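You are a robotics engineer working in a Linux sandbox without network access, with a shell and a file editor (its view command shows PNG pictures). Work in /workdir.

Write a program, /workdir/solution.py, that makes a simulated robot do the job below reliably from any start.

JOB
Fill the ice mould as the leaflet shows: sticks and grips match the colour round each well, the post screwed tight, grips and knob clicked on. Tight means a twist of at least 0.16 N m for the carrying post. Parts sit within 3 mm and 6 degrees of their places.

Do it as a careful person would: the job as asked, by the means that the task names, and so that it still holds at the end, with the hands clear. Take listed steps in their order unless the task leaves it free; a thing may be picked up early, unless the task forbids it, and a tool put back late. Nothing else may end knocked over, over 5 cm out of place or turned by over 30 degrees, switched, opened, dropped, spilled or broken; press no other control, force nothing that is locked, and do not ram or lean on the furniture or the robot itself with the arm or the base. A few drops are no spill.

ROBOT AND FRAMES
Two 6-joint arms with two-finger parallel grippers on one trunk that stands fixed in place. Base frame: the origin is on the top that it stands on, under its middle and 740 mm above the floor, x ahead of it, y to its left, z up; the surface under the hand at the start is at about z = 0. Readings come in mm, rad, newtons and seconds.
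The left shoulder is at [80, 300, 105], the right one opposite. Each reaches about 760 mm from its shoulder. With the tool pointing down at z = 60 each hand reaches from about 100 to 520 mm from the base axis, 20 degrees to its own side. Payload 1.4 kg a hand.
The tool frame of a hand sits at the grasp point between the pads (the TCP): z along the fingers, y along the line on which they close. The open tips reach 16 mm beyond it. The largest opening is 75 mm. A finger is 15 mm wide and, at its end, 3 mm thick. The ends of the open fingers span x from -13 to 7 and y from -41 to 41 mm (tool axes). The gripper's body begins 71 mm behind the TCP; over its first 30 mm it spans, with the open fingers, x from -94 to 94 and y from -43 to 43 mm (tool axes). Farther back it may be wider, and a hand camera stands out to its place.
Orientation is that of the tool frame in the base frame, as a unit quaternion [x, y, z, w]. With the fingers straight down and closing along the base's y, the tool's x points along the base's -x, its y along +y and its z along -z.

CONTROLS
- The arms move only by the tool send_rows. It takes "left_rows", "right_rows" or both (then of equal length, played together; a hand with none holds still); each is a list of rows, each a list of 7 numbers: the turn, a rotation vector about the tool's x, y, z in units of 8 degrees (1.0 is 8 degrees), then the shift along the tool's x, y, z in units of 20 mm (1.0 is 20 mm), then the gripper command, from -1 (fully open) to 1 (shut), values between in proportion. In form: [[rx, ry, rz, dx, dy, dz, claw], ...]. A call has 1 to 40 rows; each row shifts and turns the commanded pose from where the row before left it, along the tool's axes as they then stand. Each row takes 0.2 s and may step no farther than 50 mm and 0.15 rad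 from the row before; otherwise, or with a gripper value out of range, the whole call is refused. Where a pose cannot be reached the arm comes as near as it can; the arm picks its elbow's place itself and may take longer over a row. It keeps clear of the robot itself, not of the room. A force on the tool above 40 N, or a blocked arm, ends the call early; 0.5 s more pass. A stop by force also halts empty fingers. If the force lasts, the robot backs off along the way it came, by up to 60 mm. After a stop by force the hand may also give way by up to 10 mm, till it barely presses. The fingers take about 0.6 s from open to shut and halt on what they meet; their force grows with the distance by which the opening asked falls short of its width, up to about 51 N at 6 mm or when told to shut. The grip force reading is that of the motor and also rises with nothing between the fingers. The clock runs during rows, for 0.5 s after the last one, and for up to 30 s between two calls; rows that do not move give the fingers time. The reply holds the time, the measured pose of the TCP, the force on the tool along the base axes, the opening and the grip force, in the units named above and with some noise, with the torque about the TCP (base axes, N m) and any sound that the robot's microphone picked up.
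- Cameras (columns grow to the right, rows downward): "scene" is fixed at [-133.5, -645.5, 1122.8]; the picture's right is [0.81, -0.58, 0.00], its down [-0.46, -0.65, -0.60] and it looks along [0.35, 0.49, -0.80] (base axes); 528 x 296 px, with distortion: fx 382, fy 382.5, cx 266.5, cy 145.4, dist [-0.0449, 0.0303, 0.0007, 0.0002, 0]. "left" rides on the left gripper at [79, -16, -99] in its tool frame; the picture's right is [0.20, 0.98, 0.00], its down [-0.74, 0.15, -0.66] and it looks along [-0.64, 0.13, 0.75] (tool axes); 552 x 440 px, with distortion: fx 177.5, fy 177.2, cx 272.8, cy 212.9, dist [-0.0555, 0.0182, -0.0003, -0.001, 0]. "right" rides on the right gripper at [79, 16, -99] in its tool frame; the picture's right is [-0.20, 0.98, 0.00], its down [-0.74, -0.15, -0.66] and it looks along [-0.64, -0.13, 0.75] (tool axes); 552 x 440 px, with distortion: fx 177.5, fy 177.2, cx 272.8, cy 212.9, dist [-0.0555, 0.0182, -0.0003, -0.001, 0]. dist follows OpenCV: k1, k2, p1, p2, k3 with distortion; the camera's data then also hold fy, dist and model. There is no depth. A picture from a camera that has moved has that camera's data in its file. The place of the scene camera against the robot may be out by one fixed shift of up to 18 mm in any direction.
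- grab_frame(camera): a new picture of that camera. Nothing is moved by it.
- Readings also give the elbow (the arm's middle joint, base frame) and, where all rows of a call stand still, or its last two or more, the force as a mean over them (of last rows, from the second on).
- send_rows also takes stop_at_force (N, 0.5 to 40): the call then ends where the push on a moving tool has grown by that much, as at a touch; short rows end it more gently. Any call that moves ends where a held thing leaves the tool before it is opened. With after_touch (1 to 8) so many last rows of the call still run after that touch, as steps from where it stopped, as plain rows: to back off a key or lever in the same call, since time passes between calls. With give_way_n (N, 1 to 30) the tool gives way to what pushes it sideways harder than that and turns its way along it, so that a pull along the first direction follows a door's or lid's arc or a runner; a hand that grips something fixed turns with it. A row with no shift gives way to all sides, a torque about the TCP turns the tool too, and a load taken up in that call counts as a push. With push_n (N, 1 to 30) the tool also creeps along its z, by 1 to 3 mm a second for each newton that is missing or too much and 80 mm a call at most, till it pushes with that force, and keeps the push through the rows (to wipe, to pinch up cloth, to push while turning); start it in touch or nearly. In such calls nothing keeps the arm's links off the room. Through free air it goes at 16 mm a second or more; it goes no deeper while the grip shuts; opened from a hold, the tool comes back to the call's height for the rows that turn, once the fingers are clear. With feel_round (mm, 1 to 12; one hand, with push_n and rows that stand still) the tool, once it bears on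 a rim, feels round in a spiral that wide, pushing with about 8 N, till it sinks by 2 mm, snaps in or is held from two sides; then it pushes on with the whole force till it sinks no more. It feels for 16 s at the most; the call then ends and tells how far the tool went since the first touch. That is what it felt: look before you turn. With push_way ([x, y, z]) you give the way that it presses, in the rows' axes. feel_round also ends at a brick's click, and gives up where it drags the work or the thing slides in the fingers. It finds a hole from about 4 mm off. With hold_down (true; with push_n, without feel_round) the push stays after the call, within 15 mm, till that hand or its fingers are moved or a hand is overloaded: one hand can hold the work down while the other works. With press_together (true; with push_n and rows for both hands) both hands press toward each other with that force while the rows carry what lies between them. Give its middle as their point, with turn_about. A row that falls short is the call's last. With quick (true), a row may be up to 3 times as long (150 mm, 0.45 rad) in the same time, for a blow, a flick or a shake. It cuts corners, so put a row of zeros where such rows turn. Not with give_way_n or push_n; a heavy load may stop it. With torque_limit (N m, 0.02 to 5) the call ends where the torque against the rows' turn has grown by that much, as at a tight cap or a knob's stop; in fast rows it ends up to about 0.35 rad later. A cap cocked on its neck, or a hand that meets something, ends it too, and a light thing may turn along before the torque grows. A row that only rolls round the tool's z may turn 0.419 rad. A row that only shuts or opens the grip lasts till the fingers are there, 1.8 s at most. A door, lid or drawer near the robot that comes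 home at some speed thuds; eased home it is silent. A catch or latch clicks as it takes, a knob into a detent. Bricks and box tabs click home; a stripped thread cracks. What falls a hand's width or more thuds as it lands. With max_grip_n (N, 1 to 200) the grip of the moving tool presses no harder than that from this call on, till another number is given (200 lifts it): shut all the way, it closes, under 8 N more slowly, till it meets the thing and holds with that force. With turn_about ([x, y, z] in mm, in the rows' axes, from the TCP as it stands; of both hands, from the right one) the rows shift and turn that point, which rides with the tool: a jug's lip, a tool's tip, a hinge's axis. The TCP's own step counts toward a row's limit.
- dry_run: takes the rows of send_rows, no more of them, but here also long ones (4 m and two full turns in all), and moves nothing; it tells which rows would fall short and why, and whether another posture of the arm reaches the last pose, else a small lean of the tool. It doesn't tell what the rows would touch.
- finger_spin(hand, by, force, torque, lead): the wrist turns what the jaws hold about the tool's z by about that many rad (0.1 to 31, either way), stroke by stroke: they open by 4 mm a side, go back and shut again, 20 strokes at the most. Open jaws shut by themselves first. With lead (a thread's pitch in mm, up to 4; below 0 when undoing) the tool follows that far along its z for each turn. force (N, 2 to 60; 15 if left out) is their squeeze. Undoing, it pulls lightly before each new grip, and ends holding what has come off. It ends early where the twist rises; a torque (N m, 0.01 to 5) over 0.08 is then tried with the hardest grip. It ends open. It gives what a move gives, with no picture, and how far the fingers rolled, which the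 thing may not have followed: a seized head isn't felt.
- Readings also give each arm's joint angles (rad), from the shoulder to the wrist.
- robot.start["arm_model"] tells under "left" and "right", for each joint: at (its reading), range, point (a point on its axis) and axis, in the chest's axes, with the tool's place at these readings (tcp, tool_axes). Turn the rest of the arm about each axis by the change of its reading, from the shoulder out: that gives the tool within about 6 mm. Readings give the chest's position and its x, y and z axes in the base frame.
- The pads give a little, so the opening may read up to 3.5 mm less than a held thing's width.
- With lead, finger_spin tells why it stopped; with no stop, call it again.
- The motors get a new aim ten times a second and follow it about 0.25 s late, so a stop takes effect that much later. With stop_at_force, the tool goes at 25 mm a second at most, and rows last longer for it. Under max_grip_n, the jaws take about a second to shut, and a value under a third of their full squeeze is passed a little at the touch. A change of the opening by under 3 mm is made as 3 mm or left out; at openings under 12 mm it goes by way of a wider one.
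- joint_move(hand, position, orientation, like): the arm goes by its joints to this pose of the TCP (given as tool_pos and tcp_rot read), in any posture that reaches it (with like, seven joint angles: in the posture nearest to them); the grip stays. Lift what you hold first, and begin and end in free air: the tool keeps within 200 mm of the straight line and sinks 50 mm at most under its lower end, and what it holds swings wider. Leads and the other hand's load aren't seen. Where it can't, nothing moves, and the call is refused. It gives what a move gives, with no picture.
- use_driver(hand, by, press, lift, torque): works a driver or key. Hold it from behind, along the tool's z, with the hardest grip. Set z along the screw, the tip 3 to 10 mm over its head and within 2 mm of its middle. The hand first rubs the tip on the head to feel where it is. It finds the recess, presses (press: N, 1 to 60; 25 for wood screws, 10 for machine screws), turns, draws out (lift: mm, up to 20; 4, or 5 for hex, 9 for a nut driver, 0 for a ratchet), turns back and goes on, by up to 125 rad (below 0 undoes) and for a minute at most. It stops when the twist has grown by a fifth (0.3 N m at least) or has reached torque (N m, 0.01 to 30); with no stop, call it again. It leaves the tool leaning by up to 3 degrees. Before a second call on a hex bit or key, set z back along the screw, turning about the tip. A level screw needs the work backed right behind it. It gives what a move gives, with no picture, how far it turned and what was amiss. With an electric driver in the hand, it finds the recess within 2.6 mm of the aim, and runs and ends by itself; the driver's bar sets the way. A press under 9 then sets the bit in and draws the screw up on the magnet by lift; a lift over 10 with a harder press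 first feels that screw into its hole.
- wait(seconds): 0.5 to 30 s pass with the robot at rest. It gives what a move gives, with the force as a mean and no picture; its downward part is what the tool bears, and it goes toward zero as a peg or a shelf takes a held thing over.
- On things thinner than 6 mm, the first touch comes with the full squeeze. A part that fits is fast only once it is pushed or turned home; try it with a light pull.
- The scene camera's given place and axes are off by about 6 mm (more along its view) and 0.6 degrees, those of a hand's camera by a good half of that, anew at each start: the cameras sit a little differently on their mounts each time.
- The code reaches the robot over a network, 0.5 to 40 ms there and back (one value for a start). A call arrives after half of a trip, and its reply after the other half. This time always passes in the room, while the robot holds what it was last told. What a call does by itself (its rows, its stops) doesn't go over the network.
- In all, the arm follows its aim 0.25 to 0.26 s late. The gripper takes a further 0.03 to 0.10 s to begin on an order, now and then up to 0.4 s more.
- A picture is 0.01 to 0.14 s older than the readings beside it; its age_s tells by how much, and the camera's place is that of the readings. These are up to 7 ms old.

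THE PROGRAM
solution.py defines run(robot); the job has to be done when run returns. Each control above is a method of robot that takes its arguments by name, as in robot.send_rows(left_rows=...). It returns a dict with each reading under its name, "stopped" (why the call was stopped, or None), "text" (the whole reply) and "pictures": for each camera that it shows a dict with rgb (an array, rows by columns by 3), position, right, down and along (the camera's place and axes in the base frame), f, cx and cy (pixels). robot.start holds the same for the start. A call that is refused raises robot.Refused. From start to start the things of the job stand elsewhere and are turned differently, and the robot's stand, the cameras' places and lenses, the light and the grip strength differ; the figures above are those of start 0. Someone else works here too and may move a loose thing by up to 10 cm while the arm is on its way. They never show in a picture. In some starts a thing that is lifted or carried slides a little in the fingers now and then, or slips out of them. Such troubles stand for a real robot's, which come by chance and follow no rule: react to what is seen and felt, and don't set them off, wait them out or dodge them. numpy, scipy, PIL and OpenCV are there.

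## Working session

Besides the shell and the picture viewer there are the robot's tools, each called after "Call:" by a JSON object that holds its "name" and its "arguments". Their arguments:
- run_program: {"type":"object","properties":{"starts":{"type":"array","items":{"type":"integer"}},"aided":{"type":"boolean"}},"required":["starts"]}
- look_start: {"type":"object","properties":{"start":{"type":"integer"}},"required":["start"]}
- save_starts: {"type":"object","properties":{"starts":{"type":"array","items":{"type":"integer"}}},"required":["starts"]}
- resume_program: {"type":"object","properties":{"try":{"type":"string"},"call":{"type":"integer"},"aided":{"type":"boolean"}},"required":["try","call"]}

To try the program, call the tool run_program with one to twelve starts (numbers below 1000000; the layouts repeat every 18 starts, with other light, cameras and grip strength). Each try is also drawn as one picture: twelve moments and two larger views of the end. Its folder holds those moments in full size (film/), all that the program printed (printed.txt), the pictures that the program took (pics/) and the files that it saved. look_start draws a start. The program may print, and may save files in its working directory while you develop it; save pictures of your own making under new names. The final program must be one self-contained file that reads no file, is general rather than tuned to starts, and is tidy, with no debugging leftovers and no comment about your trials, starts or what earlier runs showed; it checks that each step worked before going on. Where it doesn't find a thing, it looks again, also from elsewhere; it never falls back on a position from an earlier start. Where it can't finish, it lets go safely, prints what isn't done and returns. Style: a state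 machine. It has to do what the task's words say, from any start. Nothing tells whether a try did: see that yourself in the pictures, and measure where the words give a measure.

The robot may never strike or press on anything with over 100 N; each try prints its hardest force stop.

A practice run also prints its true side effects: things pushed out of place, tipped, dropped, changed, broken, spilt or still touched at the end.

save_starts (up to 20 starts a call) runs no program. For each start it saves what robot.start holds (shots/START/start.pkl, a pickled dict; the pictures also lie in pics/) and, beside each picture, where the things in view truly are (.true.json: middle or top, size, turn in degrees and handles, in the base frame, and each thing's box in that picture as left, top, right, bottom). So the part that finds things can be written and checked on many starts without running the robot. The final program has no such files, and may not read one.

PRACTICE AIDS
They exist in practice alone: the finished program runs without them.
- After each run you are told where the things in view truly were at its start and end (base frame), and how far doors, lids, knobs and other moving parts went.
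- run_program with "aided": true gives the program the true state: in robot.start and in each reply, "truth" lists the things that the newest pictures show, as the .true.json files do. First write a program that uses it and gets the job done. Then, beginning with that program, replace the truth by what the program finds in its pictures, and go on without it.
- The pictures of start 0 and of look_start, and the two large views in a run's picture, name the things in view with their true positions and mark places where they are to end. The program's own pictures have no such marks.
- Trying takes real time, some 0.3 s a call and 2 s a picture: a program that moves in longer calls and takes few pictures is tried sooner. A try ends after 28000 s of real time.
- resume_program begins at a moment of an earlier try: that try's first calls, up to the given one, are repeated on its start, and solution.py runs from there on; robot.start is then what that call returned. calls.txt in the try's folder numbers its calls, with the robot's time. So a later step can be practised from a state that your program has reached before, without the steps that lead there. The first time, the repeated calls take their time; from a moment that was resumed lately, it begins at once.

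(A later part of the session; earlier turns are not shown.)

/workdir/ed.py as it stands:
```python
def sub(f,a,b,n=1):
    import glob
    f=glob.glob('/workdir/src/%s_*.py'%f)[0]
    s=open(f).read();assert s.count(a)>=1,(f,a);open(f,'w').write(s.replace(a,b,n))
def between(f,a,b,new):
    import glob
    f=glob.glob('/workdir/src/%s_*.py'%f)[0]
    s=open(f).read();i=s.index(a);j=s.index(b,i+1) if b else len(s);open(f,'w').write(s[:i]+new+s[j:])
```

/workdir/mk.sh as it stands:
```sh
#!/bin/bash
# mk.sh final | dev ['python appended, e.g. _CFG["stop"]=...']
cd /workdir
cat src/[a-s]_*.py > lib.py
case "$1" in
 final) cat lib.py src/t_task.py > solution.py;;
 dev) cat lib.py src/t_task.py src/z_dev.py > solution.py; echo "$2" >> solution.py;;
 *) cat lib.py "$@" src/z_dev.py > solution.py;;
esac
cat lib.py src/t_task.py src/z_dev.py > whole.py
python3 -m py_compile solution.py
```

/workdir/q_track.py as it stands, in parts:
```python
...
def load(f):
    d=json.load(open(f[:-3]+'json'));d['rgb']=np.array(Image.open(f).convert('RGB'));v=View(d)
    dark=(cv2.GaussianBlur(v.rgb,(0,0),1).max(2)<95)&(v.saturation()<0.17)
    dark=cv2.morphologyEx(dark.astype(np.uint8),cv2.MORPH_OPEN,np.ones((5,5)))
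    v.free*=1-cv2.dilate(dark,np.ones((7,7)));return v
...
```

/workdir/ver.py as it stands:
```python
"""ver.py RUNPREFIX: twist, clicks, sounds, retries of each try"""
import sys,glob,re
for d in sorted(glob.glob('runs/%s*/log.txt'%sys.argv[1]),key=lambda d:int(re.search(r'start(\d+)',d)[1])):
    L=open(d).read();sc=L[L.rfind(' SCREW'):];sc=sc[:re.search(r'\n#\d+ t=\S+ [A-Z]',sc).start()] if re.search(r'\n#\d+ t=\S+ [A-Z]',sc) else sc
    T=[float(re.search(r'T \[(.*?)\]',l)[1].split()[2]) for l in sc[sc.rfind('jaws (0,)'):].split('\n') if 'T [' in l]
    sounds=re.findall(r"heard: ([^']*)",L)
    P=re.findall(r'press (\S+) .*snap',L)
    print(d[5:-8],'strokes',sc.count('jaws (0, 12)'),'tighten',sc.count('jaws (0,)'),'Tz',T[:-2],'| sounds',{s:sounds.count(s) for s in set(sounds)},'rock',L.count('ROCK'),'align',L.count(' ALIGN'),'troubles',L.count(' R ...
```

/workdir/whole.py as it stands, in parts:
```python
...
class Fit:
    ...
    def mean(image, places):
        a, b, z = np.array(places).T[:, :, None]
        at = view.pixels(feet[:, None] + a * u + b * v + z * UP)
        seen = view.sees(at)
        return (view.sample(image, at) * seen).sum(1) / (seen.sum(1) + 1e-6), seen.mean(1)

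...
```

Call:
{"name": "run_program", "arguments": {"starts": [213,214,215,216,217,218,219,220,221,222,223,224], "aided": true}}

```text
start 213: the program ran to its end; ended at 840 s after 675 calls; force stops 0; side effects: none; picture: runs/054_start213/film.png
truly, at the start (base frame, mm): freezer block middle [313.0, 45.0, 22.0], turned -83.0 degrees; mould tube middle [212.0, 385.0, 29.0], turned -90.0 degrees; cucumber stick middle [347.0, 235.0, 34.0], turned -90.0 degrees; mould tube middle [212.0, 310.0, 29.0], turned -90.0 degrees; carrot stick middle [347.0, 385.0, 34.0], turned -90.0 degrees; mould tube middle [212.0, 235.0, 29.0], turned -90.0 degrees; beetroot stick middle [407.0, 310.0, 34.0], turned -90.0 degrees; mould tube middle [272.0, 385.0, 29.0], turned -90.0 degrees; cucumber stick middle [407.0, 385.0, 34.0], turned -90.0 degrees; mould tube middle [272.0, 310.0, 29.0], turned -90.0 degrees; carrot stick middle [407.0, 235.0, 34.0], turned -90.0 degrees; mould tube middle [272.0, 235.0, 29.0], turned -90.0 degrees; beetroot stick middle [347.0, 310.0, 34.0], turned -90.0 degrees; carrying post middle [389.0, -186.0, 61.0], turned -87.0 degrees; carrying knob middle [394.0, -281.0, 20.0], turned -87.0 degrees; green grip middle [272.0, -243.0, 29.0], turned -87.0 degrees
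truly, at the end (base frame, mm): freezer block middle [313.0, 45.0, 22.0], turned -83.0 degrees; mould tube middle [363.0, 84.0, 35.0], turned 74.0 degrees; cucumber stick middle [320.0, -19.0, 44.0], turned -144.0 degrees; mould tube middle [371.0, 21.0, 35.0], turned -139.0 degrees; carrot stick middle [371.0, 22.0, 44.0], turned -118.0 degrees; mould tube middle [320.0, -19.0, 35.0], turned -148.0 degrees; beetroot stick middle [262.0, 5.0, 44.0], turned -150.0 degrees; mould tube middle [253.0, 70.0, 35.0], turned -154.0 degrees; cucumber stick middle [304.0, 110.0, 44.0], turned -145.0 degrees; mould tube middle [261.0, 6.0, 35.0], turned -80.0 degrees; carrot stick middle [253.0, 71.0, 44.0], turned -132.0 degrees; mould tube middle [304.0, 109.0, 35.0], turned -164.0 degrees; beetroot stick middle [364.0, 85.0, 44.0], turned -136.0 degrees; carrying post middle [313.0, 45.0, 85.0], turned -43.0 degrees; carrying knob middle [313.0, 45.0, 144.0], turned -35.0 degrees; green grip middle [320.0, -19.0, 76.0], turned -40.0 degrees
The mould is filled.
real 1306 s, cpu 49 s, 675 calls, sim 840 s

start 214: the program ran to its end; ended at 835 s after 643 calls; force stops 0; side effects: none; picture: runs/054_start214/film.png
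truly, at the start (base frame, mm): freezer block middle [384.0, 1.0, 22.0], turned -102.0 degrees; mould tube middle [265.0, 357.0, 29.0], turned -94.0 degrees; cucumber stick middle [389.0, 199.0, 34.0], turned -94.0 degrees; mould tube middle [260.0, 283.0, 29.0], turned -94.0 degrees; carrot stick middle [399.0, 349.0, 34.0], turned -94.0 degrees; mould tube middle [255.0, 208.0, 29.0], turned -94.0 degrees; beetroot stick middle [454.0, 270.0, 34.0], turned -94.0 degrees; mould tube middle [324.0, 354.0, 29.0], turned -94.0 degrees; cucumber stick middle [459.0, 345.0, 34.0], turned -94.0 degrees; mould tube middle [320.0, 279.0, 29.0], turned -94.0 degrees; carrot stick middle [449.0, 195.0, 34.0], turned -94.0 degrees; mould tube middle [315.0, 204.0, 29.0], turned -94.0 degrees; beetroot stick middle [394.0, 274.0, 34.0], turned -94.0 degrees; carrying post middle [454.0, -214.0, 61.0], turned -89.0 degrees; carrying knob middle [455.0, -309.0, 20.0], turned -89.0 degrees; green grip middle [335.0, -265.0, 29.0], turned -89.0 degrees
truly, at the end (base frame, mm): freezer block middle [384.0, 1.0, 22.0], turned -102.0 degrees; mould tube middle [371.0, -62.0, 35.0], turned -99.0 degrees; cucumber stick middle [371.0, -61.0, 44.0], turned -152.0 degrees; mould tube middle [432.0, -42.0, 35.0], turned -131.0 degrees; carrot stick middle [432.0, -42.0, 44.0], turned -138.0 degrees; mould tube middle [445.0, 21.0, 35.0], turned -79.0 degrees; beetroot stick middle [322.0, -18.0, 44.0], turned -138.0 degrees; mould tube middle [337.0, 43.0, 35.0], turned -148.0 degrees; cucumber stick middle [398.0, 63.0, 44.0], turned -133.0 degrees; mould tube middle [397.0, 63.0, 35.0], turned -175.0 degrees; carrot stick middle [336.0, 42.0, 44.0], turned -122.0 degrees; mould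 tube middle [323.0, -19.0, 35.0], turned -53.0 degrees; beetroot stick middle [446.0, 22.0, 44.0], turned -151.0 degrees; carrying post middle [384.0, 1.0, 85.0], turned -59.0 degrees; carrying knob middle [384.0, 1.0, 144.0], turned -47.0 degrees; green grip middle [371.0, -62.0, 76.0], turned -52.0 degrees
PICK: the green grip isn't where it was
The mould is filled.
real 1367 s, cpu 50 s, 643 calls, sim 835 s

start 215: the program ran to its end; ended at 842 s after 657 calls; force stops 0; side effects: none; picture: runs/054_start215/film.png
truly, at the start (base frame, mm): freezer block middle [344.0, 3.0, 22.0], turned -82.0 degrees; mould tube middle [273.0, 362.0, 29.0], turned -98.0 degrees; cucumber stick middle [385.0, 194.0, 34.0], turned -98.0 degrees; mould tube middle [262.0, 288.0, 29.0], turned -98.0 degrees; carrot stick middle [407.0, 342.0, 34.0], turned -98.0 degrees; mould tube middle [251.0, 213.0, 29.0], turned -98.0 degrees; beetroot stick middle [455.0, 259.0, 34.0], turned -98.0 degrees; mould tube middle [332.0, 353.0, 29.0], turned -98.0 degrees; cucumber stick middle [466.0, 333.0, 34.0], turned -98.0 degrees; mould tube middle [321.0, 279.0, 29.0], turned -98.0 degrees; carrot stick middle [444.0, 185.0, 34.0], turned -98.0 degrees; mould tube middle [311.0, 205.0, 29.0], turned -98.0 degrees; beetroot stick middle [396.0, 268.0, 34.0], turned -98.0 degrees; carrying post middle [408.0, -208.0, 61.0], turned -84.0 degrees; carrying knob middle [418.0, -302.0, 20.0], turned -84.0 degrees; green grip middle [294.0, -270.0, 29.0], turned -84.0 degrees
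truly, at the end (base frame, mm): freezer block middle [344.0, 3.0, 22.0], turned -82.0 degrees; mould tube middle [395.0, 43.0, 35.0], turned -99.0 degrees; cucumber stick middle [354.0, -60.0, 44.0], turned -143.0 degrees; mould tube middle [404.0, -21.0, 35.0], turned -140.0 degrees; carrot stick middle [405.0, -21.0, 44.0], turned -152.0 degrees; mould tube middle [353.0, -60.0, 35.0], turned -135.0 degrees; beetroot stick middle [293.0, -36.0, 44.0], turned -151.0 degrees; mould tube middle [285.0, 28.0, 35.0], turned -124.0 degrees; cucumber stick middle [335.0, 66.0, 44.0], turned -142.0 degrees; mould tube middle [293.0, -36.0, 35.0], turned -74.0 degrees; carrot stick middle [284.0, 28.0, 44.0], turned -132.0 degrees; mould tube middle [336.0, 67.0, 35.0], turned -164.0 degrees; beetroot stick middle [395.0, 43.0, 44.0], turned -138.0 degrees; carrying post middle [344.0, 3.0, 85.0], turned -48.0 degrees; carrying knob middle [344.0, 3.0, 144.0], turned -36.0 degrees; green grip middle [353.0, -60.0, 76.0], turned -51.0 degrees
The mould is filled.
real 1345 s, cpu 48 s, 657 calls, sim 842 s

start 216: the program ran to its end; ended at 747 s after 579 calls; force stops 0; side effects: none; picture: runs/054_start216/film.png
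truly, at the start (base frame, mm): freezer block middle [353.0, -12.0, 22.0], turned -84.0 degrees; mould tube middle [262.0, 335.0, 29.0], turned -90.0 degrees; cucumber stick middle [397.0, 185.0, 34.0], turned -90.0 degrees; mould tube middle [262.0, 260.0, 29.0], turned -90.0 degrees; carrot stick middle [397.0, 335.0, 34.0], turned -90.0 degrees; mould tube middle [262.0, 185.0, 29.0], turned -90.0 degrees; beetroot stick middle [457.0, 260.0, 34.0], turned -90.0 degrees; mould tube middle [322.0, 335.0, 29.0], turned -90.0 degrees; cucumber stick middle [457.0, 335.0, 34.0], turned -90.0 degrees; mould tube middle [322.0, 260.0, 29.0], turned -90.0 degrees; carrot stick middle [457.0, 185.0, 34.0], turned -90.0 degrees; mould tube middle [322.0, 185.0, 29.0], turned -90.0 degrees; beetroot stick middle [397.0, 260.0, 34.0], turned -90.0 degrees; carrying post middle [444.0, -209.0, 61.0], turned -90.0 degrees; carrying knob middle [443.0, -304.0, 20.0], turned -90.0 degrees; green grip middle [323.0, -258.0, 29.0], turned -90.0 degrees
truly, at the end (base frame, mm): freezer block middle [353.0, -12.0, 22.0], turned -84.0 degrees; mould tube middle [412.0, -37.0, 35.0], turned -126.0 degrees; cucumber stick middle [361.0, -76.0, 44.0], turned -142.0 degrees; mould tube middle [360.0, -75.0, 35.0], turned -149.0 degrees; carrot stick middle [412.0, -37.0, 44.0], turned -150.0 degrees; mould tube middle [405.0, 27.0, 35.0], turned -45.0 degrees; beetroot stick middle [302.0, -49.0, 44.0], turned -139.0 degrees; mould tube middle [301.0, -49.0, 35.0], turned -75.0 degrees; cucumber stick middle [347.0, 52.0, 44.0], turned -136.0 degrees; mould tube middle [346.0, 52.0, 35.0], turned -161.0 degrees; carrot stick middle [294.0, 15.0, 44.0], turned -125.0 degrees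; mould tube middle [294.0, 14.0, 35.0], turned -103.0 degrees; beetroot stick middle [406.0, 27.0, 44.0], turned -128.0 degrees; carrying post middle [353.0, -12.0, 85.0], turned -48.0 degrees; carrying knob middle [353.0, -12.0, 144.0], turned -44.0 degrees; green grip middle [360.0, -75.0, 76.0], turned -61.0 degrees
The mould is filled.
real 1152 s, cpu 44 s, 579 calls, sim 747 s

start 217: the program ran to its end; ended at 855 s after 951 calls; force stops 0; side effects: none; picture: runs/054_start217/film.png
truly, at the start (base frame, mm): freezer block middle [288.0, -51.0, 22.0], turned -96.0 degrees; mould tube middle [162.0, 285.0, 29.0], turned -90.0 degrees; cucumber stick middle [297.0, 135.0, 34.0], turned -90.0 degrees; mould tube middle [162.0, 210.0, 29.0], turned -90.0 degrees; carrot stick middle [297.0, 285.0, 34.0], turned -90.0 degrees; mould tube middle [162.0, 135.0, 29.0], turned -90.0 degrees; beetroot stick middle [357.0, 210.0, 34.0], turned -90.0 degrees; mould tube middle [222.0, 285.0, 29.0], turned -90.0 degrees; cucumber stick middle [357.0, 285.0, 34.0], turned -90.0 degrees; mould tube middle [222.0, 210.0, 29.0], turned -90.0 degrees; carrot stick middle [357.0, 135.0, 34.0], turned -90.0 degrees; mould tube middle [222.0, 135.0, 29.0], turned -90.0 degrees; beetroot stick middle [297.0, 210.0, 34.0], turned -90.0 degrees; carrying post middle [351.0, -287.0, 61.0], turned -93.0 degrees; carrying knob middle [346.0, -382.0, 20.0], turned -93.0 degrees; orange grip middle [165.0, -403.0, 29.0], turned -93.0 degrees
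truly, at the end (base frame, mm): freezer block middle [288.0, -51.0, 22.0], turned -96.0 degrees; mould tube middle [345.0, -24.0, 35.0], turned -121.0 degrees; cucumber stick middle [281.0, -113.0, 44.0], turned -132.0 degrees; mould tube middle [339.0, -88.0, 35.0], turned -106.0 degrees; carrot stick middle [339.0, -87.0, 44.0], turned -113.0 degrees; mould tube middle [294.0, 13.0, 35.0], turned -149.0 degrees; beetroot stick middle [230.0, -77.0, 44.0], turned -138.0 degrees; mould tube middle [282.0, -114.0, 35.0], turned 180.0 degrees; cucumber stick middle [293.0, 13.0, 44.0], turned -135.0 degrees; mould tube middle [230.0, -77.0, 35.0], turned -81.0 degrees; carrot stick middle [235.0, -13.0, 44.0], turned -120.0 degrees; mould tube middle [235.0, -13.0, 35.0], turned -85.0 degrees; beetroot stick middle [345.0, -24.0, 44.0], turned -130.0 degrees; carrying post middle [288.0, -51.0, 85.0], turned -55.0 degrees; carrying knob middle [288.0, -51.0, 144.0], turned -33.0 degrees; green grip middle [282.0, -114.0, 76.0], turned -25.0 degrees
The mould is filled.
real 1424 s, cpu 55 s, 951 calls, sim 855 s

start 218: the program ran to its end; ended at 868 s after 779 calls; force stops 0; side effects: none; picture: runs/054_start218/film.png
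truly, at the start (base frame, mm): freezer block middle [255.0, -143.0, 22.0], turned -86.0 degrees; mould tube middle [162.0, 185.0, 29.0], turned -90.0 degrees; cucumber stick middle [297.0, 35.0, 34.0], turned -90.0 degrees; mould tube middle [162.0, 110.0, 29.0], turned -90.0 degrees; carrot stick middle [297.0, 185.0, 34.0], turned -90.0 degrees; mould tube middle [162.0, 35.0, 29.0], turned -90.0 degrees; beetroot stick middle [357.0, 110.0, 34.0], turned -90.0 degrees; mould tube middle [222.0, 185.0, 29.0], turned -90.0 degrees; cucumber stick middle [357.0, 185.0, 34.0], turned -90.0 degrees; mould tube middle [222.0, 110.0, 29.0], turned -90.0 degrees; carrot stick middle [357.0, 35.0, 34.0], turned -90.0 degrees; mould tube middle [222.0, 35.0, 29.0], turned -90.0 degrees; beetroot stick middle [297.0, 110.0, 34.0], turned -90.0 degrees; carrying post middle [345.0, -384.0, 61.0], turned -92.0 degrees; carrying knob middle [342.0, -479.0, 20.0], turned -92.0 degrees; green grip middle [224.0, -430.0, 29.0], turned -92.0 degrees
truly, at the end (base frame, mm): freezer block middle [255.0, -143.0, 22.0], turned -86.0 degrees; mould tube middle [202.0, -179.0, 35.0], turned -126.0 degrees; cucumber stick middle [250.0, -79.0, 44.0], turned -105.0 degrees; mould tube middle [197.0, -115.0, 35.0], turned -67.0 degrees; carrot stick middle [314.0, -169.0, 44.0], turned -172.0 degrees; mould tube middle [260.0, -207.0, 35.0], turned -86.0 degrees; beetroot stick middle [308.0, -106.0, 44.0], turned -136.0 degrees; mould tube middle [308.0, -107.0, 35.0], turned 161.0 degrees; cucumber stick middle [259.0, -206.0, 44.0], turned -118.0 degrees; mould tube middle [250.0, -79.0, 35.0], turned -122.0 degrees; carrot stick middle [198.0, -115.0, 44.0], turned -100.0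 degrees; mould tube middle [313.0, -171.0, 35.0], turned 170.0 degrees; beetroot stick middle [203.0, -180.0, 44.0], turned -110.0 degrees; carrying post middle [255.0, -143.0, 85.0], turned -28.0 degrees; green grip middle [260.0, -207.0, 76.0], turned -21.0 degrees; orange grip middle [197.0, -115.0, 76.0], turned 20.0 degrees
The mould is filled.
real 1363 s, cpu 54 s, 779 calls, sim 868 s

start 219: the program ran to its end; ended at 767 s after 611 calls; force stops 0; side effects: none; picture: runs/054_start219/film.png
truly, at the start (base frame, mm): freezer block middle [374.0, 10.0, 22.0], turned -96.0 degrees; mould tube middle [262.0, 335.0, 29.0], turned -90.0 degrees; cucumber stick middle [397.0, 185.0, 34.0], turned -90.0 degrees; mould tube middle [262.0, 260.0, 29.0], turned -90.0 degrees; carrot stick middle [397.0, 335.0, 34.0], turned -90.0 degrees; beetroot stick middle [457.0, 260.0, 34.0], turned -90.0 degrees; mould tube middle [322.0, 335.0, 29.0], turned -90.0 degrees; cucumber stick middle [457.0, 335.0, 34.0], turned -90.0 degrees; mould tube middle [322.0, 260.0, 29.0], turned -90.0 degrees; carrot stick middle [457.0, 185.0, 34.0], turned -90.0 degrees; mould tube middle [322.0, 185.0, 29.0], turned -90.0 degrees; beetroot stick middle [397.0, 260.0, 34.0], turned -90.0 degrees; carrying post middle [438.0, -240.0, 61.0], turned -96.0 degrees; carrying knob middle [429.0, -335.0, 20.0], turned -96.0 degrees; green grip middle [314.0, -278.0, 29.0], turned -96.0 degrees; orange grip middle [247.0, -347.0, 29.0], turned -96.0 degrees
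truly, at the end (base frame, mm): freezer block middle [374.0, 10.0, 22.0], turned -96.0 degrees; mould tube middle [426.0, -28.0, 35.0], turned -127.0 degrees; cucumber stick middle [368.0, -53.0, 44.0], turned -138.0 degrees; mould tube middle [368.0, -53.0, 35.0], turned -158.0 degrees; mould tube middle [433.0, 37.0, 35.0], turned -63.0 degrees; beetroot stick middle [315.0, -17.0, 44.0], turned -137.0 degrees; mould tube middle [381.0, 73.0, 35.0], turned 180.0 degrees; cucumber stick middle [380.0, 73.0, 44.0], turned -131.0 degrees; mould tube middle [316.0, -17.0, 35.0], turned -61.0 degrees; carrot stick middle [321.0, 47.0, 44.0], turned -119.0 degrees; mould tube middle [322.0, 47.0, 35.0], turned -114.0 degrees; beetroot stick middle [432.0, 37.0, 44.0], turned -139.0 degrees; carrying post middle [374.0, 10.0, 85.0], turned -52.0 degrees; carrying knob middle [374.0, 10.0, 144.0], turned -45.0 degrees; green grip middle [368.0, -53.0, 76.0], turned -61.0 degrees; orange grip middle [426.0, -28.0, 76.0], turned -25.0 degrees
The mould is filled.
real 1251 s, cpu 47 s, 611 calls, sim 767 s

start 220: the program ran to its end; ended at 834 s after 671 calls; force stops 0; side effects: none; picture: runs/054_start220/film.png
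truly, at the start (base frame, mm): freezer block middle [371.0, -97.0, 22.0], turned -92.0 degrees; mould tube middle [266.0, 254.0, 29.0], turned -95.0 degrees; cucumber stick middle [389.0, 94.0, 34.0], turned -95.0 degrees; mould tube middle [261.0, 179.0, 29.0], turned -95.0 degrees; carrot stick middle [401.0, 243.0, 34.0], turned -95.0 degrees; mould tube middle [255.0, 104.0, 29.0], turned -95.0 degrees; beetroot stick middle [455.0, 164.0, 34.0], turned -95.0 degrees; mould tube middle [326.0, 249.0, 29.0], turned -95.0 degrees; cucumber stick middle [461.0, 239.0, 34.0], turned -95.0 degrees; mould tube middle [320.0, 174.0, 29.0], turned -95.0 degrees; carrot stick middle [449.0, 89.0, 34.0], turned -95.0 degrees; mould tube middle [314.0, 100.0, 29.0], turned -95.0 degrees; beetroot stick middle [395.0, 169.0, 34.0], turned -95.0 degrees; carrying post middle [439.0, -337.0, 61.0], turned -92.0 degrees; carrying knob middle [435.0, -432.0, 20.0], turned -92.0 degrees; green grip middle [317.0, -382.0, 29.0], turned -92.0 degrees
truly, at the end (base frame, mm): freezer block middle [371.0, -97.0, 22.0], turned -92.0 degrees; mould tube middle [370.0, -161.0, 35.0], turned -118.0 degrees; cucumber stick middle [370.0, -162.0, 44.0], turned -84.0 degrees; mould tube middle [427.0, -67.0, 35.0], turned 174.0 degrees; carrot stick middle [426.0, -131.0, 44.0], turned 173.0 degrees; mould tube middle [425.0, -130.0, 35.0], turned -168.0 degrees; beetroot stick middle [316.0, -127.0, 44.0], turned -136.0 degrees; mould tube middle [314.0, -127.0, 35.0], turned -83.0 degrees; cucumber stick middle [372.0, -32.0, 44.0], turned -133.0 degrees; mould tube middle [373.0, -32.0, 35.0], turned -155.0 degrees; carrot stick middle [316.0, -62.0, 44.0], turned -121.0 degrees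; mould tube middle [317.0, -62.0, 35.0], turned -91.0 degrees; beetroot stick middle [428.0, -67.0, 44.0], turned -125.0 degrees; carrying post middle [371.0, -97.0, 85.0], turned -45.0 degrees; carrying knob middle [371.0, -97.0, 144.0], turned -38.0 degrees; green grip middle [370.0, -161.0, 76.0], turned -47.0 degrees
The mould is filled.
real 1339 s, cpu 52 s, 671 calls, sim 834 s

start 221: the program ran to its end; ended at 891 s after 695 calls; force stops 0; side effects: none; picture: runs/054_start221/film.png
truly, at the start (base frame, mm): freezer block middle [373.0, -7.0, 22.0], turned -98.0 degrees; mould tube middle [259.0, 368.0, 29.0], turned -94.0 degrees; cucumber stick middle [383.0, 208.0, 34.0], turned -94.0 degrees; mould tube middle [254.0, 293.0, 29.0], turned -94.0 degrees; carrot stick middle [394.0, 358.0, 34.0], turned -94.0 degrees; mould tube middle [248.0, 219.0, 29.0], turned -94.0 degrees; beetroot stick middle [448.0, 279.0, 34.0], turned -94.0 degrees; mould tube middle [319.0, 364.0, 29.0], turned -94.0 degrees; cucumber stick middle [454.0, 353.0, 34.0], turned -94.0 degrees; mould tube middle [314.0, 289.0, 29.0], turned -94.0 degrees; carrot stick middle [443.0, 204.0, 34.0], turned -94.0 degrees; mould tube middle [308.0, 214.0, 29.0], turned -94.0 degrees; beetroot stick middle [388.0, 283.0, 34.0], turned -94.0 degrees; carrying post middle [423.0, -226.0, 61.0], turned -91.0 degrees; carrying knob middle [420.0, -321.0, 20.0], turned -91.0 degrees; green grip middle [301.0, -273.0, 29.0], turned -91.0 degrees
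truly, at the end (base frame, mm): freezer block middle [373.0, -7.0, 22.0], turned -98.0 degrees; mould tube middle [432.0, 17.0, 35.0], turned 135.0 degrees; cucumber stick middle [363.0, -71.0, 44.0], turned -95.0 degrees; mould tube middle [364.0, -71.0, 35.0], turned -94.0 degrees; mould tube middle [423.0, -47.0, 35.0], turned -57.0 degrees; beetroot stick middle [313.0, -30.0, 44.0], turned -143.0 degrees; mould tube middle [323.0, 33.0, 35.0], turned -150.0 degrees; cucumber stick middle [382.0, 56.0, 44.0], turned -138.0 degrees; mould tube middle [313.0, -31.0, 35.0], turned -81.0 degrees; carrot stick middle [322.0, 33.0, 44.0], turned -124.0 degrees; mould tube middle [382.0, 57.0, 35.0], turned 178.0 degrees; beetroot stick middle [431.0, 18.0, 44.0], turned -147.0 degrees; carrying post middle [373.0, -7.0, 85.0], turned -52.0 degrees; carrying knob middle [373.0, -7.0, 144.0], turned -45.0 degrees; green grip middle [364.0, -71.0, 76.0], turned -61.0 degrees; orange grip middle [423.0, -47.0, 76.0], turned -23.0 degrees
PICK: the tube isn't where it was
The mould is filled.
real 1436 s, cpu 54 s, 695 calls, sim 891 s

start 222: the program ran to its end; ended at 810 s after 657 calls; force stops 0; side effects: none; picture: runs/054_start222/film.png
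truly, at the start (base frame, mm): freezer block middle [352.0, 12.0, 22.0], turned -87.0 degrees; mould tube middle [262.0, 335.0, 29.0], turned -90.0 degrees; cucumber stick middle [397.0, 185.0, 34.0], turned -90.0 degrees; mould tube middle [262.0, 260.0, 29.0], turned -90.0 degrees; carrot stick middle [397.0, 335.0, 34.0], turned -90.0 degrees; mould tube middle [262.0, 185.0, 29.0], turned -90.0 degrees; beetroot stick middle [457.0, 260.0, 34.0], turned -90.0 degrees; mould tube middle [322.0, 335.0, 29.0], turned -90.0 degrees; cucumber stick middle [457.0, 335.0, 34.0], turned -90.0 degrees; mould tube middle [322.0, 260.0, 29.0], turned -90.0 degrees; carrot stick middle [457.0, 185.0, 34.0], turned -90.0 degrees; mould tube middle [322.0, 185.0, 29.0], turned -90.0 degrees; beetroot stick middle [397.0, 260.0, 34.0], turned -90.0 degrees; carrying post middle [419.0, -197.0, 61.0], turned -83.0 degrees; carrying knob middle [431.0, -291.0, 20.0], turned -83.0 degrees; green grip middle [306.0, -262.0, 29.0], turned -83.0 degrees
truly, at the end (base frame, mm): freezer block middle [352.0, 12.0, 22.0], turned -87.0 degrees; mould tube middle [409.0, -17.0, 35.0], turned -151.0 degrees; cucumber stick middle [356.0, -52.0, 44.0], turned -141.0 degrees; mould tube middle [355.0, -52.0, 35.0], turned -148.0 degrees; carrot stick middle [409.0, -18.0, 44.0], turned -112.0 degrees; mould tube middle [406.0, 47.0, 35.0], turned -51.0 degrees; beetroot stick middle [298.0, -22.0, 44.0], turned -138.0 degrees; mould tube middle [298.0, -23.0, 35.0], turned -74.0 degrees; cucumber stick middle [349.0, 76.0, 44.0], turned -133.0 degrees; mould tube middle [348.0, 76.0, 35.0], turned -151.0 degrees; carrot stick middle [296.0, 42.0, 44.0], turned -121.0 degrees; mould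 tube middle [295.0, 41.0, 35.0], turned -107.0 degrees; beetroot stick middle [405.0, 48.0, 44.0], turned -134.0 degrees; carrying post middle [352.0, 12.0, 85.0], turned -47.0 degrees; carrying knob middle [352.0, 12.0, 144.0], turned -37.0 degrees; green grip middle [355.0, -52.0, 76.0], turned -52.0 degrees
The mould is filled.
real 1277 s, cpu 47 s, 657 calls, sim 810 s

start 223: the program ran to its end; ended at 752 s after 589 calls; force stops 0; side effects: none; picture: runs/054_start223/film.png
truly, at the start (base frame, mm): freezer block middle [356.0, -84.0, 22.0], turned -86.0 degrees; mould tube middle [264.0, 246.0, 29.0], turned -93.0 degrees; cucumber stick middle [391.0, 90.0, 34.0], turned -93.0 degrees; carrot stick middle [398.0, 239.0, 34.0], turned -93.0 degrees; mould tube middle [256.0, 96.0, 29.0], turned -93.0 degrees; beetroot stick middle [455.0, 162.0, 34.0], turned -93.0 degrees; mould tube middle [323.0, 243.0, 29.0], turned -93.0 degrees; cucumber stick middle [458.0, 237.0, 34.0], turned -93.0 degrees; mould tube middle [320.0, 168.0, 29.0], turned -93.0 degrees; carrot stick middle [451.0, 87.0, 34.0], turned -93.0 degrees; mould tube middle [316.0, 93.0, 29.0], turned -93.0 degrees; beetroot stick middle [395.0, 165.0, 34.0], turned -93.0 degrees; carrying post middle [443.0, -292.0, 61.0], turned -93.0 degrees; carrying knob middle [438.0, -387.0, 20.0], turned -93.0 degrees; green grip middle [320.0, -336.0, 29.0], turned -93.0 degrees; orange grip middle [256.0, -407.0, 29.0], turned -93.0 degrees
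truly, at the end (base frame, mm): freezer block middle [356.0, -84.0, 22.0], turned -86.0 degrees; mould tube middle [360.0, -147.0, 35.0], turned -95.0 degrees; cucumber stick middle [360.0, -147.0, 44.0], turned -70.0 degrees; mould tube middle [408.0, -47.0, 35.0], turned -169.0 degrees; carrot stick middle [414.0, -112.0, 44.0], turned 179.0 degrees; mould tube middle [413.0, -112.0, 35.0], turned 161.0 degrees; beetroot stick middle [302.0, -120.0, 44.0], turned -137.0 degrees; mould tube middle [303.0, -120.0, 35.0], turned -82.0 degrees; cucumber stick middle [351.0, -20.0, 44.0], turned -130.0 degrees; mould tube middle [351.0, -19.0, 35.0], turned -148.0 degrees; carrot stick middle [297.0, -57.0, 44.0], turned -119.0 degrees; mould tube middle [298.0, -55.0, 35.0], turned -89.0 degrees; beetroot stick middle [409.0, -48.0, 44.0], turned -116.0 degrees; carrying post middle [356.0, -84.0, 85.0], turned -62.0 degrees; carrying knob middle [356.0, -84.0, 144.0], turned -43.0 degrees; green grip middle [360.0, -147.0, 76.0], turned -58.0 degrees
The mould is filled.
real 1202 s, cpu 43 s, 589 calls, sim 752 s

start 224: the program ran to its end; ended at 815 s after 639 calls; force stops 0; side effects: none; picture: runs/054_start224/film.png
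truly, at the start (base frame, mm): freezer block middle [393.0, -128.0, 22.0], turned -89.0 degrees; mould tube middle [262.0, 185.0, 29.0], turned -90.0 degrees; cucumber stick middle [397.0, 35.0, 34.0], turned -90.0 degrees; mould tube middle [262.0, 110.0, 29.0], turned -90.0 degrees; carrot stick middle [397.0, 185.0, 34.0], turned -90.0 degrees; mould tube middle [262.0, 35.0, 29.0], turned -90.0 degrees; beetroot stick middle [457.0, 110.0, 34.0], turned -90.0 degrees; mould tube middle [322.0, 185.0, 29.0], turned -90.0 degrees; cucumber stick middle [457.0, 185.0, 34.0], turned -90.0 degrees; mould tube middle [322.0, 110.0, 29.0], turned -90.0 degrees; carrot stick middle [457.0, 35.0, 34.0], turned -90.0 degrees; mould tube middle [322.0, 35.0, 29.0], turned -90.0 degrees; beetroot stick middle [397.0, 110.0, 34.0], turned -90.0 degrees; carrying post middle [442.0, -358.0, 61.0], turned -86.0 degrees; carrying knob middle [448.0, -453.0, 20.0], turned -86.0 degrees; green grip middle [325.0, -416.0, 29.0], turned -86.0 degrees
truly, at the end (base frame, mm): freezer block middle [393.0, -128.0, 22.0], turned -89.0 degrees; mould tube middle [448.0, -95.0, 35.0], turned -165.0 degrees; cucumber stick middle [392.0, -64.0, 44.0], turned -101.0 degrees; mould tube middle [338.0, -161.0, 35.0], turned -59.0 degrees; carrot stick middle [336.0, -97.0, 44.0], turned -126.0 degrees; mould tube middle [449.0, -158.0, 35.0], turned -135.0 degrees; beetroot stick middle [339.0, -162.0, 44.0], turned -123.0 degrees; mould tube middle [391.0, -64.0, 35.0], turned -154.0 degrees; cucumber stick middle [393.0, -192.0, 44.0], turned -128.0 degrees; mould tube middle [337.0, -97.0, 35.0], turned -96.0 degrees; carrot stick middle [449.0, -159.0, 44.0], turned -64.0 degrees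; mould tube middle [395.0, -192.0, 35.0], turned -66.0 degrees; beetroot stick middle [448.0, -94.0, 44.0], turned -106.0 degrees; carrying post middle [393.0, -128.0, 85.0], turned -39.0 degrees; carrying knob middle [393.0, -128.0, 144.0], turned -37.0 degrees; green grip middle [395.0, -192.0, 76.0], turned -44.0 degrees
PICK: the orange stick stands a little aside
The mould is filled.
real 1284 s, cpu 50 s, 639 calls, sim 816 s
```

```bash
cd /workdir && cp -r src src_054 && export OMP_NUM_THREADS=1; (python3 judge.py 054 > /tmp/a.txt; python3 ver.py 054 >> /tmp/a.txt 2>&1) & (python3 q_tail.py 054; python3 q_tail2.py 054); wait; cut -c1-200 /tmp/a.txt; python3 - <<'E'
import numpy as np
np.set_printoptions(precision=2,suppress=True,linewidth=200);n=np.linalg.norm
x=np.load('/tmp/tail_054.npy')
print(len(x),'then',np.nanmean(x[:,2:4],0),np.nanstd(x[:,2:4],0),'end',np.nanmean(x[:,4:6],0),np.nanstd(x[:,4:6],0),'end>2',(n(x[:,4:6],axis=1)>2).sum(),'max',np.nanmax(n(x[:,4:6],axis=1)),'resets',x[:,10].mean())
x=np.load('/tmp/tail2_054.npy')
for lab,k in(('first',x[:,4]==0),('again',x[:,4]>0)):
    for c in range(3):
        m=k&(x[:,6]==c);print(lab,c,m.sum(),'true',x[m,2:4].mean(0),x[m,2:4].std(0),'true-seen',(x[m,2:4]-x[m,:2]).mean(0))
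E
```

```text
054_start213 snaps 7 worst 2.2 [] []
054_start214 snaps 7 worst 1.9 [] []
054_start215 snaps 7 worst 1.7 [] []
054_start216 snaps 7 worst 1.8 [] []
054_start217 snaps 7 worst 1.8 [] []
054_start218 snaps 7 worst 2.5 [] []
054_start219 snaps 7 worst 2.3 [] []
054_start220 snaps 7 worst 1.6 [] []
054_start221 snaps 7 worst 1.7 [] []
054_start222 snaps 7 worst 1.4 [] []
054_start223 snaps 7 worst 1.8 [] []
054_start224 snaps 7 worst 1.3 [] []
054_start213 strokes 8 tighten 1 Tz [0.2, 0.37] | sounds {'snap': 7} rock 3 align 24 troubles 0 checks 25
054_start214 strokes 13 tighten 1 Tz [0.18, 0.4] | sounds {'snap': 7} rock 3 align 22 troubles 1 checks 21
054_start215 strokes 13 tighten 1 Tz [0.16, 0.43] | sounds {'snap': 7} rock 4 align 22 troubles 0 checks 22
054_start216 strokes 9 tighten 1 Tz [0.1, 0.25, 0.28, 0.32, 0.34] | sounds {'snap': 7} rock 2 align 20 troubles 0 checks 20
054_start217 strokes 8 tighten 1 Tz [0.18, 0.38, 0.11] | sounds {'snap': 7} rock 6 align 23 troubles 0 checks 23
054_start218 strokes 8 tighten 1 Tz [0.1, 0.33] | sounds {'snap': 7} rock 1 align 23 troubles 0 checks 23
054_start219 strokes 10 tighten 1 Tz [0.09, 0.3, 0.31, 0.29, 0.31, 0.34, 0.35, 0.4] | sounds {'snap': 7} rock 4 align 20 troubles 0 checks 20
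054_start220 strokes 8 tighten 1 Tz [0.13, 0.27, 0.38] | sounds {'snap': 7} rock 6 align 24 troubles 0 checks 23
054_start221 strokes 13 tighten 1 Tz [0.26, 0.42] | sounds {'snap': 7} rock 2 align 23 troubles 1 checks 23
054_start222 strokes 10 tighten 1 Tz [0.15, 0.42] | sounds {'snap': 7} rock 2 align 24 troubles 0 checks 24
054_start223 strokes 8 tighten 1 Tz [0.12, 0.27, 0.34] | sounds {'snap': 7} rock 0 align 21 troubles 0 checks 21
054_start224 strokes 9 tighten 1 Tz [0.08, 0.28, 0.37] | sounds {'snap': 7} rock 3 align 22 troubles 1 checks 22
72 then [-0.44 -0.05] [0.83 0.86] end [-0.31  0.15] [0.89 0.82] end>2 3 max 2.5314394787632697 resets 0.3611111111111111
first 0 24 true [-0.26  0.03] [1.08 0.91] true-seen [0.06 0.21]
first 1 24 true [-0.51  0.15] [0.78 1.03] true-seen [0.37 0.26]
first 2 24 true [-0.7   0.02] [1.14 0.81] true-seen [-0.46  0.29]
again 0 8 true [-0.1  -0.74] [1.69 0.55] true-seen [0.3  0.03]
again 1 4 true [-0.64 -0.6 ] [0.87 0.52] true-seen [0.02 0.09]
again 2 14 true [-0.4  -0.28] [1.34 0.83] true-seen [-0.01  0.16]
```

```bash
cd /workdir && awk '{print $4}' runs/054_start217/calls.txt | sort | uniq -c; python3 - <<'E'
from ed import sub
sub('t','''"stick": -0.6}''','''"stick": -0.4}''')
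sub('t','''{"green stick": -1.2}''','''{"green stick": -1.1}''')
sub('t','''{"purple": -0.3, "orange": -0.8, "green": 0.1}''','''{"purple": -0.2, "orange": -0.7, "green": 0.2}''')
E
./mk.sh final && cp solution.py sol_final_d.py && cp -r src src_055 && awk 'length>130{print FILENAME": "FNR": "length}' solution.py; grep -n -i -E "debug|trial|start [0-9]|todo|open\(|pickle|truth|imwrite|np\.save|_CFG" solution.py; grep -n "_BEYOND" solution.py; tail -3 solution.py
```

```text
    318 dry_run
    210 grab_frame
     78 joint_move
    345 send_rows
1526:HELD_BEYOND = {"grip": 1.1, "stick": -0.4}
1527:SWUNG_BEYOND = {"green stick": -1.1}
1528:SEATED_BEYOND = {"purple": -0.2, "orange": -0.7, "green": 0.2}
1634:        beyond = HELD_BEYOND.get(load.kind, 0.0) + (0.0 if self.resets else SWUNG_BEYOND.get(str(load), 0.0))
1943:        stick = fit.part.shifted(-SEATED_BEYOND[fit.part.colour] * away).moved(self.frame.inverse())

def run(robot):
    Job(robot).run()
```

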